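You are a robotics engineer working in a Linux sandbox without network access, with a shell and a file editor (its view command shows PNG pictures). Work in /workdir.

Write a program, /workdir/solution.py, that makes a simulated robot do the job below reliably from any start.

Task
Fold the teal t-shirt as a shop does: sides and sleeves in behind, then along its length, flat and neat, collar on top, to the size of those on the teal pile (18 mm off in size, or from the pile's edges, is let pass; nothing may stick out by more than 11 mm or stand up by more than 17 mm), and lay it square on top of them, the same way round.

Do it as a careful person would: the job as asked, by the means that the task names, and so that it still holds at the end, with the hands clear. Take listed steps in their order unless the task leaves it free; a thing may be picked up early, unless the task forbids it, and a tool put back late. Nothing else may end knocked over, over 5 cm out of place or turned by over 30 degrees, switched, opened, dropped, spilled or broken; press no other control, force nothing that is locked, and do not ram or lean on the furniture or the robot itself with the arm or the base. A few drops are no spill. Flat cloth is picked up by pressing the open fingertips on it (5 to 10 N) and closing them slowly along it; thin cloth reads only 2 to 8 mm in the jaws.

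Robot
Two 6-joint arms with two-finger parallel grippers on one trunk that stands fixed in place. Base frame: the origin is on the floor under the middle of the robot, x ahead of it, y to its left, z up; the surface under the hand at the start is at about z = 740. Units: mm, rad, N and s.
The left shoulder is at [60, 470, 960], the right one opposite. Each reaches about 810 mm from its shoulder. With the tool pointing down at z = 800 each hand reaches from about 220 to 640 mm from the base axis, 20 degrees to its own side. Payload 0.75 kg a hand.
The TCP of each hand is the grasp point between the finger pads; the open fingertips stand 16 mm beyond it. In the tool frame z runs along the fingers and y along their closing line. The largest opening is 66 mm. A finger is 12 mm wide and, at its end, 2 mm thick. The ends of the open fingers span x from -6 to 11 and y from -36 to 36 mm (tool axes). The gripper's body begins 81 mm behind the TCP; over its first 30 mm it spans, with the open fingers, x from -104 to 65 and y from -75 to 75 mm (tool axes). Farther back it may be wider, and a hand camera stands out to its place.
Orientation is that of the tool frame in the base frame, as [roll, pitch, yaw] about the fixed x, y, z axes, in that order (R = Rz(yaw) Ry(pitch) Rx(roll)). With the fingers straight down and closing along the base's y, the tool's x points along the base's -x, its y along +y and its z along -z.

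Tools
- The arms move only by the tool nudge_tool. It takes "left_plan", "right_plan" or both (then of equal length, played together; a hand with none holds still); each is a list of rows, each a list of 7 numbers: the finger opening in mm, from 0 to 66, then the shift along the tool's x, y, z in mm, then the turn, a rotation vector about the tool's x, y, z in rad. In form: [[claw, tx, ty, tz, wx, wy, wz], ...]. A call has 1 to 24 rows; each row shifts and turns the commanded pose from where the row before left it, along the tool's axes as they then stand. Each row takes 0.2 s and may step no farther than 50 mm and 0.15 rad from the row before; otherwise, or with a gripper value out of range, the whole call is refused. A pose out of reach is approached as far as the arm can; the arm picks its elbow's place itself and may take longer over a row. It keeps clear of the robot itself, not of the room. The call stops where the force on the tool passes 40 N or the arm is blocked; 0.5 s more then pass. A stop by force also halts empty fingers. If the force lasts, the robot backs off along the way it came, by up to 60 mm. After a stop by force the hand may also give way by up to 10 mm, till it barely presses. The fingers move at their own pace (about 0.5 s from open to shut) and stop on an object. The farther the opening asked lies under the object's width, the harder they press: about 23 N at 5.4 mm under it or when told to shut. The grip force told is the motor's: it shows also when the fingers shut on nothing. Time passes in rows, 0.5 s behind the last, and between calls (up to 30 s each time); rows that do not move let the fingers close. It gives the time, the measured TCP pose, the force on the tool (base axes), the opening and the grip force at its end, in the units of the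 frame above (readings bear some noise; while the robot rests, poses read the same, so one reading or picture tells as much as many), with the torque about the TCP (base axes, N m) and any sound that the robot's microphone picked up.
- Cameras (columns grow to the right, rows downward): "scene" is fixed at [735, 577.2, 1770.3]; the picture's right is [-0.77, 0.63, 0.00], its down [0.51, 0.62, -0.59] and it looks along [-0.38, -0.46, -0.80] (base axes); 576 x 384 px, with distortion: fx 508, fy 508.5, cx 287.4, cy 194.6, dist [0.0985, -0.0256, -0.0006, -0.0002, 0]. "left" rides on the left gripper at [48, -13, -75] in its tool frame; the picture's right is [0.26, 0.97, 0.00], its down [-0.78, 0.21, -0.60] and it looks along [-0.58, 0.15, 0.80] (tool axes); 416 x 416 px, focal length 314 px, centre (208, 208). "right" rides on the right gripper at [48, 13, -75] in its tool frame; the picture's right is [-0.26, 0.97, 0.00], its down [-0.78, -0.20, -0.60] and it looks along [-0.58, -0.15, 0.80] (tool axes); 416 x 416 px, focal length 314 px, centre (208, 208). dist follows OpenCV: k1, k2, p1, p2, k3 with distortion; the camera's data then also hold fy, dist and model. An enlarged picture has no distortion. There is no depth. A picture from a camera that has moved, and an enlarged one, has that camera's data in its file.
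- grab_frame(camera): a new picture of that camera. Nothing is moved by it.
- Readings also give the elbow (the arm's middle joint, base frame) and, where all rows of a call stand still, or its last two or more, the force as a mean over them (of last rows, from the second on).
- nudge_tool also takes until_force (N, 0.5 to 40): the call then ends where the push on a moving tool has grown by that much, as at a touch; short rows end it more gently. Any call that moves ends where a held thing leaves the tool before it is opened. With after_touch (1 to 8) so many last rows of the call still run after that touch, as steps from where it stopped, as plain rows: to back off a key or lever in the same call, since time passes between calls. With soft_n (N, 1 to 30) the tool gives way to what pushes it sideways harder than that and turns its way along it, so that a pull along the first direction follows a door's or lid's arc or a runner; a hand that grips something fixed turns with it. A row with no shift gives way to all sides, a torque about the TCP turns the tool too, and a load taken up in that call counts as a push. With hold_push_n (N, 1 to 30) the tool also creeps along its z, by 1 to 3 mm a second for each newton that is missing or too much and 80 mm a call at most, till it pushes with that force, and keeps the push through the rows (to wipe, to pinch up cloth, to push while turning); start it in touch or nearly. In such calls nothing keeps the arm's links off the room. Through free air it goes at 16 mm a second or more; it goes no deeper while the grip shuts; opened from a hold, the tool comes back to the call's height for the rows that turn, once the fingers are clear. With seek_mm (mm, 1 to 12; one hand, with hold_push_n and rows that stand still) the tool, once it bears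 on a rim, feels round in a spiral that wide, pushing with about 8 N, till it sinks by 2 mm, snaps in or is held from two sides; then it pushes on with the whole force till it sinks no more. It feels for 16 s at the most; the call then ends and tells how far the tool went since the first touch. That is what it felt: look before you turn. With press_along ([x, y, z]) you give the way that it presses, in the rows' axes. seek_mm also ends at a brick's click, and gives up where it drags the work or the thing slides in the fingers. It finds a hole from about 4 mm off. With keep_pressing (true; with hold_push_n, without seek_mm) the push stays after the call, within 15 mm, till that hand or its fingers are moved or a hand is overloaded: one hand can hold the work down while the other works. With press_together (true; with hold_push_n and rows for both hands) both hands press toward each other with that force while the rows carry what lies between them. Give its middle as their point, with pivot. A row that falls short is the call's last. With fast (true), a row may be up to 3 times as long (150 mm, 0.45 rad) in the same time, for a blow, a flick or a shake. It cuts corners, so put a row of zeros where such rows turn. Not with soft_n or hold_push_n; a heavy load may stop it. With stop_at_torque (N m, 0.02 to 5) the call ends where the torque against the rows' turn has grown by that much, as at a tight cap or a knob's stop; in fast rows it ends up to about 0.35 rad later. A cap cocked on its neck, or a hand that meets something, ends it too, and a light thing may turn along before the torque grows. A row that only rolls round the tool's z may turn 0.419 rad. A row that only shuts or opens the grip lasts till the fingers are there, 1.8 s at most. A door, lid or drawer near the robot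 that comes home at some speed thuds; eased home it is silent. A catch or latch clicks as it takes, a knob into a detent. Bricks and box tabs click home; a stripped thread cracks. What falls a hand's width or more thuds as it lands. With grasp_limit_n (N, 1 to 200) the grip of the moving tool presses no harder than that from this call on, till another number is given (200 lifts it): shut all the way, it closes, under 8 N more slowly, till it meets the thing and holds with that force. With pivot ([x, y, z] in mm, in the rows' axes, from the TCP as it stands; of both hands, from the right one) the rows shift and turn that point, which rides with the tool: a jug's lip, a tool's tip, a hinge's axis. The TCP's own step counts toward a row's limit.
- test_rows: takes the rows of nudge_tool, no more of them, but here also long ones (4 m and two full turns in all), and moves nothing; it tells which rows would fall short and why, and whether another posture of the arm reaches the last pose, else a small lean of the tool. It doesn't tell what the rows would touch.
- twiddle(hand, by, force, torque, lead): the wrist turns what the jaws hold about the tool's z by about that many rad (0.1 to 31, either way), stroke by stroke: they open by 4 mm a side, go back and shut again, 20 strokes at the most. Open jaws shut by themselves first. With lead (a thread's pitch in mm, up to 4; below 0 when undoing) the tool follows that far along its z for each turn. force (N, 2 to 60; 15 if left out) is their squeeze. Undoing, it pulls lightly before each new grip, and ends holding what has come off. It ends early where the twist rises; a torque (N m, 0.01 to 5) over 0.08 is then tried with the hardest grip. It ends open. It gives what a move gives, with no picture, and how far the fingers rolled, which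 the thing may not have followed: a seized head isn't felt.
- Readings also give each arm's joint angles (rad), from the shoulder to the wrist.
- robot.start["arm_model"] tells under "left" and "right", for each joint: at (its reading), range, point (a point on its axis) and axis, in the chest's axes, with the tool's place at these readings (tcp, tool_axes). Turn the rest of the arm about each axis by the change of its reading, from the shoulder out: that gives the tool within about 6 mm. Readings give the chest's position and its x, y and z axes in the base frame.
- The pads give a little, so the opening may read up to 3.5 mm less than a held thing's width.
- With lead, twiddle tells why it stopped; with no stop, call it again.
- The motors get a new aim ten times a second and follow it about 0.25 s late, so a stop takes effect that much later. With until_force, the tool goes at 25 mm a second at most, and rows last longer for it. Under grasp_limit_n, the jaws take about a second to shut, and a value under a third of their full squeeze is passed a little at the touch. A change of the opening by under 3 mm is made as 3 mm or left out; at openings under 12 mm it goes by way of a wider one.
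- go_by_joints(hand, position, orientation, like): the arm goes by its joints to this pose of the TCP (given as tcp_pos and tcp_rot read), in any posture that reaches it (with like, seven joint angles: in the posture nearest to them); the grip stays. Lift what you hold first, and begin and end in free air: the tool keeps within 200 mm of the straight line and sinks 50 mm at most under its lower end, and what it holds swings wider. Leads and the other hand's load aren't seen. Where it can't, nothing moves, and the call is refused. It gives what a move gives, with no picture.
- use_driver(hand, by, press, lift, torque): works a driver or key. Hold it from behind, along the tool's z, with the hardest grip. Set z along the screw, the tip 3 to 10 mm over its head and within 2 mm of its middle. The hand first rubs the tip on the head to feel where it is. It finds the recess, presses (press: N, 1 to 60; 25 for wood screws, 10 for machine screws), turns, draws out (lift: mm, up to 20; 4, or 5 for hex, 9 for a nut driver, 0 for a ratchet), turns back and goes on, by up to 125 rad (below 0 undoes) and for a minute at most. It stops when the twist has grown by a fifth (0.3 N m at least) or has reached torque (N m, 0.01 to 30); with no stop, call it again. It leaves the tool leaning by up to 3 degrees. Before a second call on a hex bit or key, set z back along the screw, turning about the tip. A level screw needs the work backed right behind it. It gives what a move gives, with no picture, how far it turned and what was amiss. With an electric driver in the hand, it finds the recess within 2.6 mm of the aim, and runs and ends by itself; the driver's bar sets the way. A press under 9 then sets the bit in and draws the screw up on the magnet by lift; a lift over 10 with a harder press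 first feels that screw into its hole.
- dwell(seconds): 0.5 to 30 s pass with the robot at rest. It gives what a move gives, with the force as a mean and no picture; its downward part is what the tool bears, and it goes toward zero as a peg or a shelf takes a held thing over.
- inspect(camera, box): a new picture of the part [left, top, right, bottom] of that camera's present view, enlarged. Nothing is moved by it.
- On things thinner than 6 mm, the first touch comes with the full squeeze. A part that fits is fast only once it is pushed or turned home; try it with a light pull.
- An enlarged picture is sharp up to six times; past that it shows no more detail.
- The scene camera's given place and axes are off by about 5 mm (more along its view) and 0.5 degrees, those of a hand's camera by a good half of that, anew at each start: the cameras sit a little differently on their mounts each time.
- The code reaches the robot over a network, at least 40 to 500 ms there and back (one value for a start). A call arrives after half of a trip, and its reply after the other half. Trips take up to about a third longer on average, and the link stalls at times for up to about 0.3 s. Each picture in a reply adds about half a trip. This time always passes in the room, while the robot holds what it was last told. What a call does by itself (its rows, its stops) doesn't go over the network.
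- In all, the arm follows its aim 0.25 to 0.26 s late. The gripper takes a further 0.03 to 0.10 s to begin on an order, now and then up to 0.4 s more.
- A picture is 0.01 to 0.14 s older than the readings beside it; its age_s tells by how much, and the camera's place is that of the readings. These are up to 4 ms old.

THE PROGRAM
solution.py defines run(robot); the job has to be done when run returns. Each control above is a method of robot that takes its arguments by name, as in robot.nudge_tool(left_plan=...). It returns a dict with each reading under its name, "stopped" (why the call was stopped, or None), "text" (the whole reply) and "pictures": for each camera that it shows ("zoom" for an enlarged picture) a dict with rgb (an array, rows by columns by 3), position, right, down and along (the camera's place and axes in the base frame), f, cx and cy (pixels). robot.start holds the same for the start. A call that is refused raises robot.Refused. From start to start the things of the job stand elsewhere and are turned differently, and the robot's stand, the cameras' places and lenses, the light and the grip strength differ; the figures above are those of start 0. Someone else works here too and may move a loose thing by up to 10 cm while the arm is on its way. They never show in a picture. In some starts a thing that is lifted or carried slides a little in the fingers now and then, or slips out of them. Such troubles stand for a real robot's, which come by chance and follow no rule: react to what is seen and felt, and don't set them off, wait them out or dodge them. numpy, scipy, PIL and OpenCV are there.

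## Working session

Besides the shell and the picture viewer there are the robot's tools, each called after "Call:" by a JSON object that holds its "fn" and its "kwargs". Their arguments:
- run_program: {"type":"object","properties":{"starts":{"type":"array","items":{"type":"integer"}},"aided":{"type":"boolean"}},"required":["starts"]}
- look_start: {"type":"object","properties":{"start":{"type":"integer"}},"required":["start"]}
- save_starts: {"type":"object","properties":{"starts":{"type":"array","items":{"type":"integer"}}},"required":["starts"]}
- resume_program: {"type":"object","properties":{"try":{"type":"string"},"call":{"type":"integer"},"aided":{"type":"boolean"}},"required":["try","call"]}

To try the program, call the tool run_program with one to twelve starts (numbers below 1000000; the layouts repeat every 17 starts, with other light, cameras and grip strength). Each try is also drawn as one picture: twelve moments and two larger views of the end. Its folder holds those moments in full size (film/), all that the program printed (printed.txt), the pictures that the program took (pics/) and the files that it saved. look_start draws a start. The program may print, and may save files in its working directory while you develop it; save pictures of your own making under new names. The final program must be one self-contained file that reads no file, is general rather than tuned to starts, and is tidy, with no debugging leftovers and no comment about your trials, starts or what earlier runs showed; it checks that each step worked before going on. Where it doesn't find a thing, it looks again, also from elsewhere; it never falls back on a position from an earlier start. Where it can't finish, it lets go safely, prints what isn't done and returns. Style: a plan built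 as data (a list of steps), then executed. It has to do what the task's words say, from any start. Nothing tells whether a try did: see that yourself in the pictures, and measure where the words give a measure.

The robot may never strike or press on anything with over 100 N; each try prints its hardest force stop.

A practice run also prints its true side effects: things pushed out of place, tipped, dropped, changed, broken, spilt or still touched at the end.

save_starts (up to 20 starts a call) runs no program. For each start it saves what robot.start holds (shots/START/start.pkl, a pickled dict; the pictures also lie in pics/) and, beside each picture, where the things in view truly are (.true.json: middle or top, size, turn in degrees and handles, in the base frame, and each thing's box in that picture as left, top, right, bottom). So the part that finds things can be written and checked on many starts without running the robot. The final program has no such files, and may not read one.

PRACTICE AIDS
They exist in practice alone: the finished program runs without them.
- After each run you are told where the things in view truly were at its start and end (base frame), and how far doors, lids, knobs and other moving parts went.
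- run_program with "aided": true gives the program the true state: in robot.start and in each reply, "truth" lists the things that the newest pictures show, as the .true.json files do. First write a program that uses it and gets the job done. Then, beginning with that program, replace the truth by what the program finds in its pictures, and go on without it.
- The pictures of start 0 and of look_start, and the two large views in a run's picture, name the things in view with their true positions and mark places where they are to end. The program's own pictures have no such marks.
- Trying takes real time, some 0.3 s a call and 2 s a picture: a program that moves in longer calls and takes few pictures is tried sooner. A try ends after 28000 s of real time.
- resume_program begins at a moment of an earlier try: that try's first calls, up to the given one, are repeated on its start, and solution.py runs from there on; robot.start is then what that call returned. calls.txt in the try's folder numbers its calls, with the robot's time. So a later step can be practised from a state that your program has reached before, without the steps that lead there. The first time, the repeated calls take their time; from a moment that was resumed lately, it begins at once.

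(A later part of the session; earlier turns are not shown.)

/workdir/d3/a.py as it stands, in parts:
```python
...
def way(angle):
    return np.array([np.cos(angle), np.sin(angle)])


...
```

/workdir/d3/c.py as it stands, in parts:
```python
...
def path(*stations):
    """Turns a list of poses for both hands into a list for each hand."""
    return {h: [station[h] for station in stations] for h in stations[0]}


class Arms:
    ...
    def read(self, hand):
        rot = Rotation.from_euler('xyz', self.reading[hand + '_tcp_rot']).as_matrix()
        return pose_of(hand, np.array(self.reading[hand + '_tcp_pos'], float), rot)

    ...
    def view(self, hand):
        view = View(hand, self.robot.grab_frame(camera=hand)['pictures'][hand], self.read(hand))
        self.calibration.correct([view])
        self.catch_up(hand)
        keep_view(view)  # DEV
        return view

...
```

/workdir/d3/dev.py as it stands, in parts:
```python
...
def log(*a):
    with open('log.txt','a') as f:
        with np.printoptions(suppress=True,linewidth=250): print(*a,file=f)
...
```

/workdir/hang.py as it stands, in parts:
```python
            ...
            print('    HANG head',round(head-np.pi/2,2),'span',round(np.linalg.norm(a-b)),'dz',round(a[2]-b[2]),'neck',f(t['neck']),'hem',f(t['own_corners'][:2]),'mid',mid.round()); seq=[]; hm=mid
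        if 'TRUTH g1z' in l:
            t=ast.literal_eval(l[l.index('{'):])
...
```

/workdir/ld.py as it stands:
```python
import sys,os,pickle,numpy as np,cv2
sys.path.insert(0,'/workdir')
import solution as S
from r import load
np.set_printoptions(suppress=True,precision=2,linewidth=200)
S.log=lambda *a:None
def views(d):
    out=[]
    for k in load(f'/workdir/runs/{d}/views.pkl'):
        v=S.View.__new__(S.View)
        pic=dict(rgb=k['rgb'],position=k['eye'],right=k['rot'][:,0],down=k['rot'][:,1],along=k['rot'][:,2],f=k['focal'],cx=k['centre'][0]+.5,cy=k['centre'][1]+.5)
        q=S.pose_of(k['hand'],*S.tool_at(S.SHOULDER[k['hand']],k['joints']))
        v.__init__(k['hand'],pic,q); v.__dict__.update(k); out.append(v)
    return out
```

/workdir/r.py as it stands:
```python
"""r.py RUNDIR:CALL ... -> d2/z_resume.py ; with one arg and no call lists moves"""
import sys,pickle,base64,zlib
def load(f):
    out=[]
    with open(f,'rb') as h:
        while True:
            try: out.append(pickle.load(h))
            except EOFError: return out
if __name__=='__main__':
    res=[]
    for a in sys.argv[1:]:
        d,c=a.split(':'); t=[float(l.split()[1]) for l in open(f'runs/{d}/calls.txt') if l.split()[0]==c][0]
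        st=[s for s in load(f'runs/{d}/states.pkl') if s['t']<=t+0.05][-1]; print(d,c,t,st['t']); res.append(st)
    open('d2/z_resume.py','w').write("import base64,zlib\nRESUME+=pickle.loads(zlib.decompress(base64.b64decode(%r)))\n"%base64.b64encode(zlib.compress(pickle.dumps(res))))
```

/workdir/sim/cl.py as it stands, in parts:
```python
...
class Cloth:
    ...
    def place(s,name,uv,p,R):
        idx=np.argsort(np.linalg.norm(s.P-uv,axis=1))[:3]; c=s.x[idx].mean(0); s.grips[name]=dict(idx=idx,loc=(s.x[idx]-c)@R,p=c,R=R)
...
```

View /tmp/a.png

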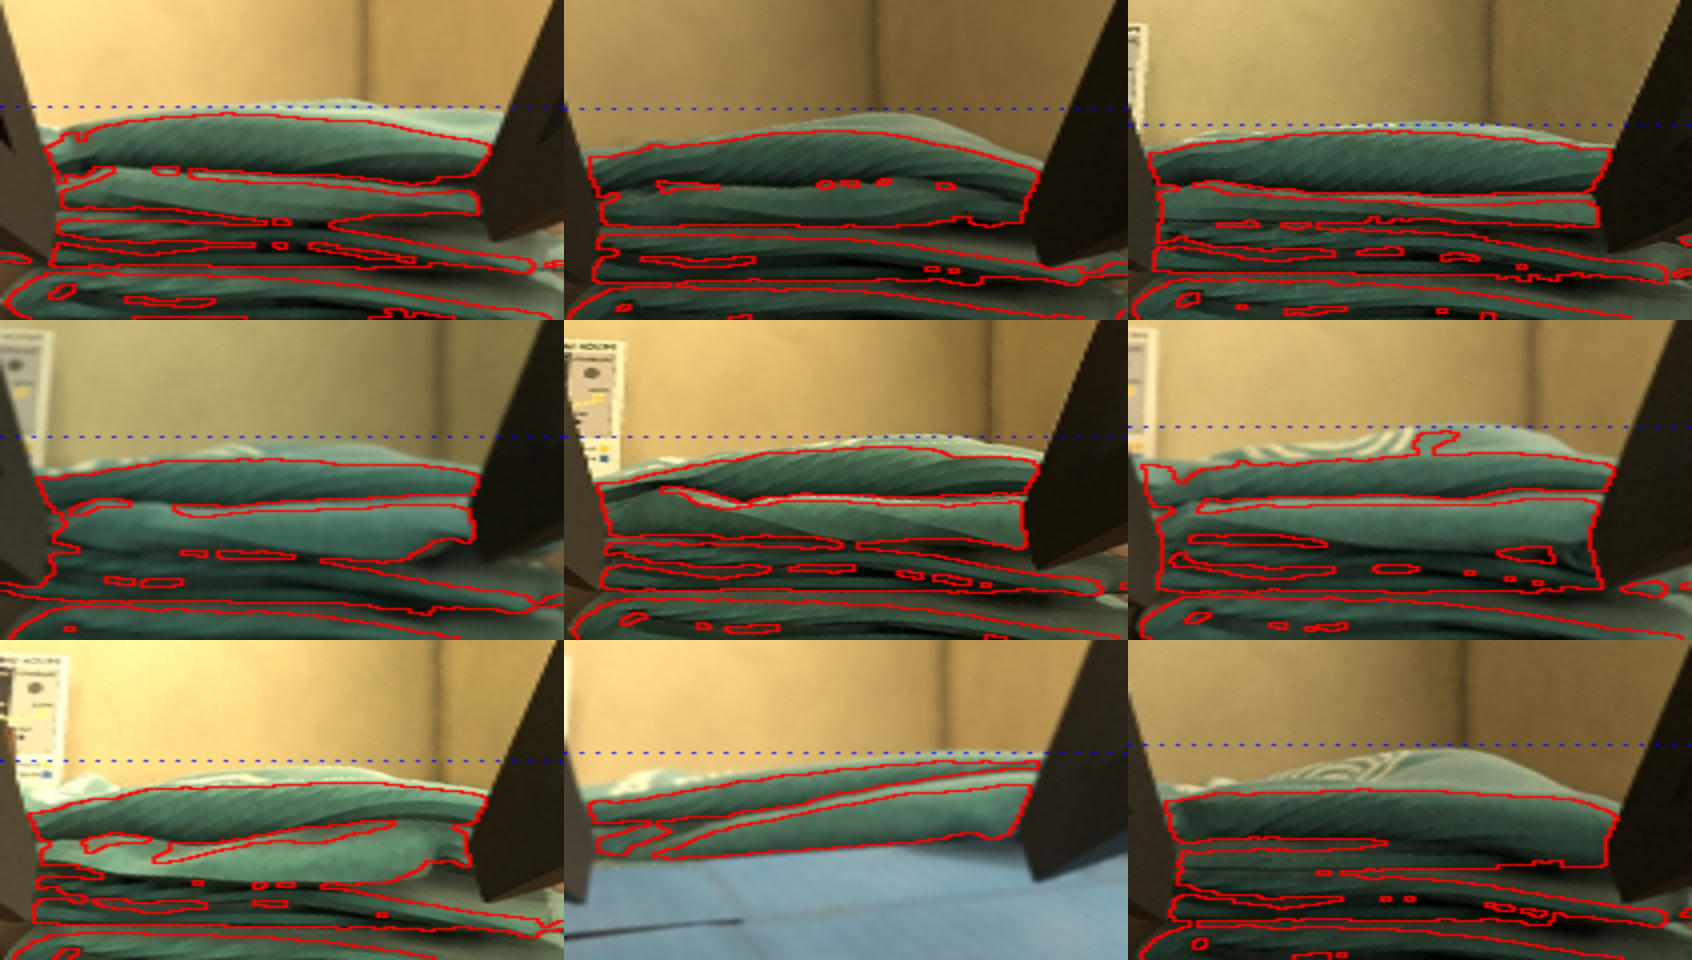

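```bash
cd /workdir; cat > /tmp/h1.py <<'E'
import sys,re,os,ast; sys.path.insert(0,'/workdir')
from ld import *
from scipy import ndimage
def top_of(view, place):
    line = place[:2] + np.outer(np.arange(-100, 101, 2.), S.way(place[2]))
    pixels = np.array([view.pixels(line, S.PILE_TOP + height) for height in range(90)])
    red = cv2.remap(view.colours, pixels, None, cv2.INTER_LINEAR)[..., 0]
    cloth = ndimage.binary_opening(red < np.median(red[-20:]) - 0.11, np.ones((3, 9)))
    labels = ndimage.label(ndimage.binary_closing(cloth, np.ones((7, 1))))[0]
    rows=np.nonzero(np.isin(labels, labels[:15][labels[:15] > 0]))[0]
    return rows.max()+1, np.median(red[-20:])
for d in sorted(os.listdir('runs')):
    if not d.startswith('023'): continue
    L=open(f'runs/{d}/log.txt').read().split('\n'); V=None
    for l in L:
        if l.startswith('PACKET g1'): place=np.array(l[l.index('[')+1:l.index(']')].split(),float)
        if 'TRUTH g1z' in l: top=ast.literal_eval(l[l.index('{'):])['top_z']
        if l.startswith('SIDE') and 'left' in l:
            V=V or views(d); v=V[int(l.split()[1])]
            h,w=top_of(v,place); print(d,top-781,h,h-top+781,w)
E
python3 /tmp/h1.py; grep -c TOUCH runs/023*/log.txt | grep -v ":0"; grep -h "^PACKET" runs/023*/log.txt | cut -c1-220
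```

```text
023_start34 45.0 49 4.0 0.26315272
023_start37 44.0 43 -1.0 0.27133346
023_start39 36.0 38 2.0 0.25758165
023_start41 40.0 38 -2.0 0.23993425
023_start42 40.0 42 2.0 0.24110141
023_start44 45.0 47 2.0 0.2548526
023_start45 38.0 36 -2.0 0.23156777
023_start46 42.0 44 2.0 0.33470747
023_start48 46.0 45 -1.0 0.2673515
runs/023_start34/log.txt:1
runs/023_start48/log.txt:1
PACKET g1 [ 380.58 -242.89    0.35] len [-124.  115.] edges [ -87.  -99. -106. -111. -116. -118. -115.] [ 90.  96. 103. 108. 115. 123. 114.] emblem [-45.  -2.]
PACKET g2 [ 380.58 -242.89    0.35] len [-124.  120.] edges [ -91.  -97. -106. -111. -116. -118. -115.] [ 90.  97. 104. 108. 117. 124. 114.] emblem [-42.  -1.]
PACKET g1 [ 389.44 -251.08    0.3 ] len [-123.  121.] edges [ -87.  -96. -103. -108. -112. -118. -120.] [ 90.  95.  97.  98. 100. 102.  95.] emblem [-31. -14.]
PACKET g2 [ 389.44 -251.08    0.3 ] len [-119.  125.] edges [ -89.  -98. -105. -109. -112. -116. -119.] [ 90.  94.  96.  99. 100. 102.  95.] emblem [-23. -15.]
PACKET g1 [ 381.51 -262.91    0.25] len [-121.  123.] edges [ -90. -100. -107. -113. -119. -126. -127.] [ 92.  98. 103. 109. 114. 117. 119.] emblem [-41.  -3.]
PACKET g1 [ 388.9  -255.66    0.22] len [-122.  116.] edges [ -89.  -94. -102. -109. -114. -116. -113.] [ 92. 100. 108. 112. 114. 119. 111.] emblem [-39.   5.]
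PACKET g1 [ 383.25 -261.      0.23] len [-121.  119.] edges [ -90.  -94.  -99. -103. -107. -110. -110.] [ 96.  99. 106. 110. 114. 117. 112.] emblem [-33.  -2.]
PACKET g2 [ 383.25 -261.      0.23] len [-120.  123.] edges [ -93.  -94. -100. -103. -107. -110. -110.] [ 96. 100. 106. 110. 114. 117. 112.] emblem [-29.  -2.]
PACKET g1 [ 388.99 -244.46    0.35] len [-124.  114.] edges [ -88.  -93.  -96.  -98. -104. -109. -108.] [ 95. 101. 107. 112. 116. 120. 111.] emblem [-43.   2.]
PACKET g1 [ 382.74 -237.57    0.21] len [-130.  111.] edges [ -92. -100. -102. -105. -107. -110. -100.] [ 98. 106. 110. 114. 114. 114. 112.] emblem [-49.  -1.]
PACKET g1 [ 396.11 -243.94    0.32] len [-125.  119.] edges [ -87.  -92. -100. -108. -115. -120. -104.] [ 91.  96.  99. 106. 109. 112. 111.] emblem [-45.   1.]
PACKET g2 [ 396.11 -243.94    0.32] len [-123.  121.] edges [ -87.  -93. -100. -108. -115. -118. -106.] [ 91.  94.  99. 108. 111. 114. 112.] emblem [-41.   1.]
PACKET g1 [ 387.6  -241.22    0.34] len [-126.  117.] edges [ -88.  -93.  -98. -103. -107. -110. -110.] [ 90.  94.  96. 100. 102. 102. 103.] emblem [-42.  -4.]
```

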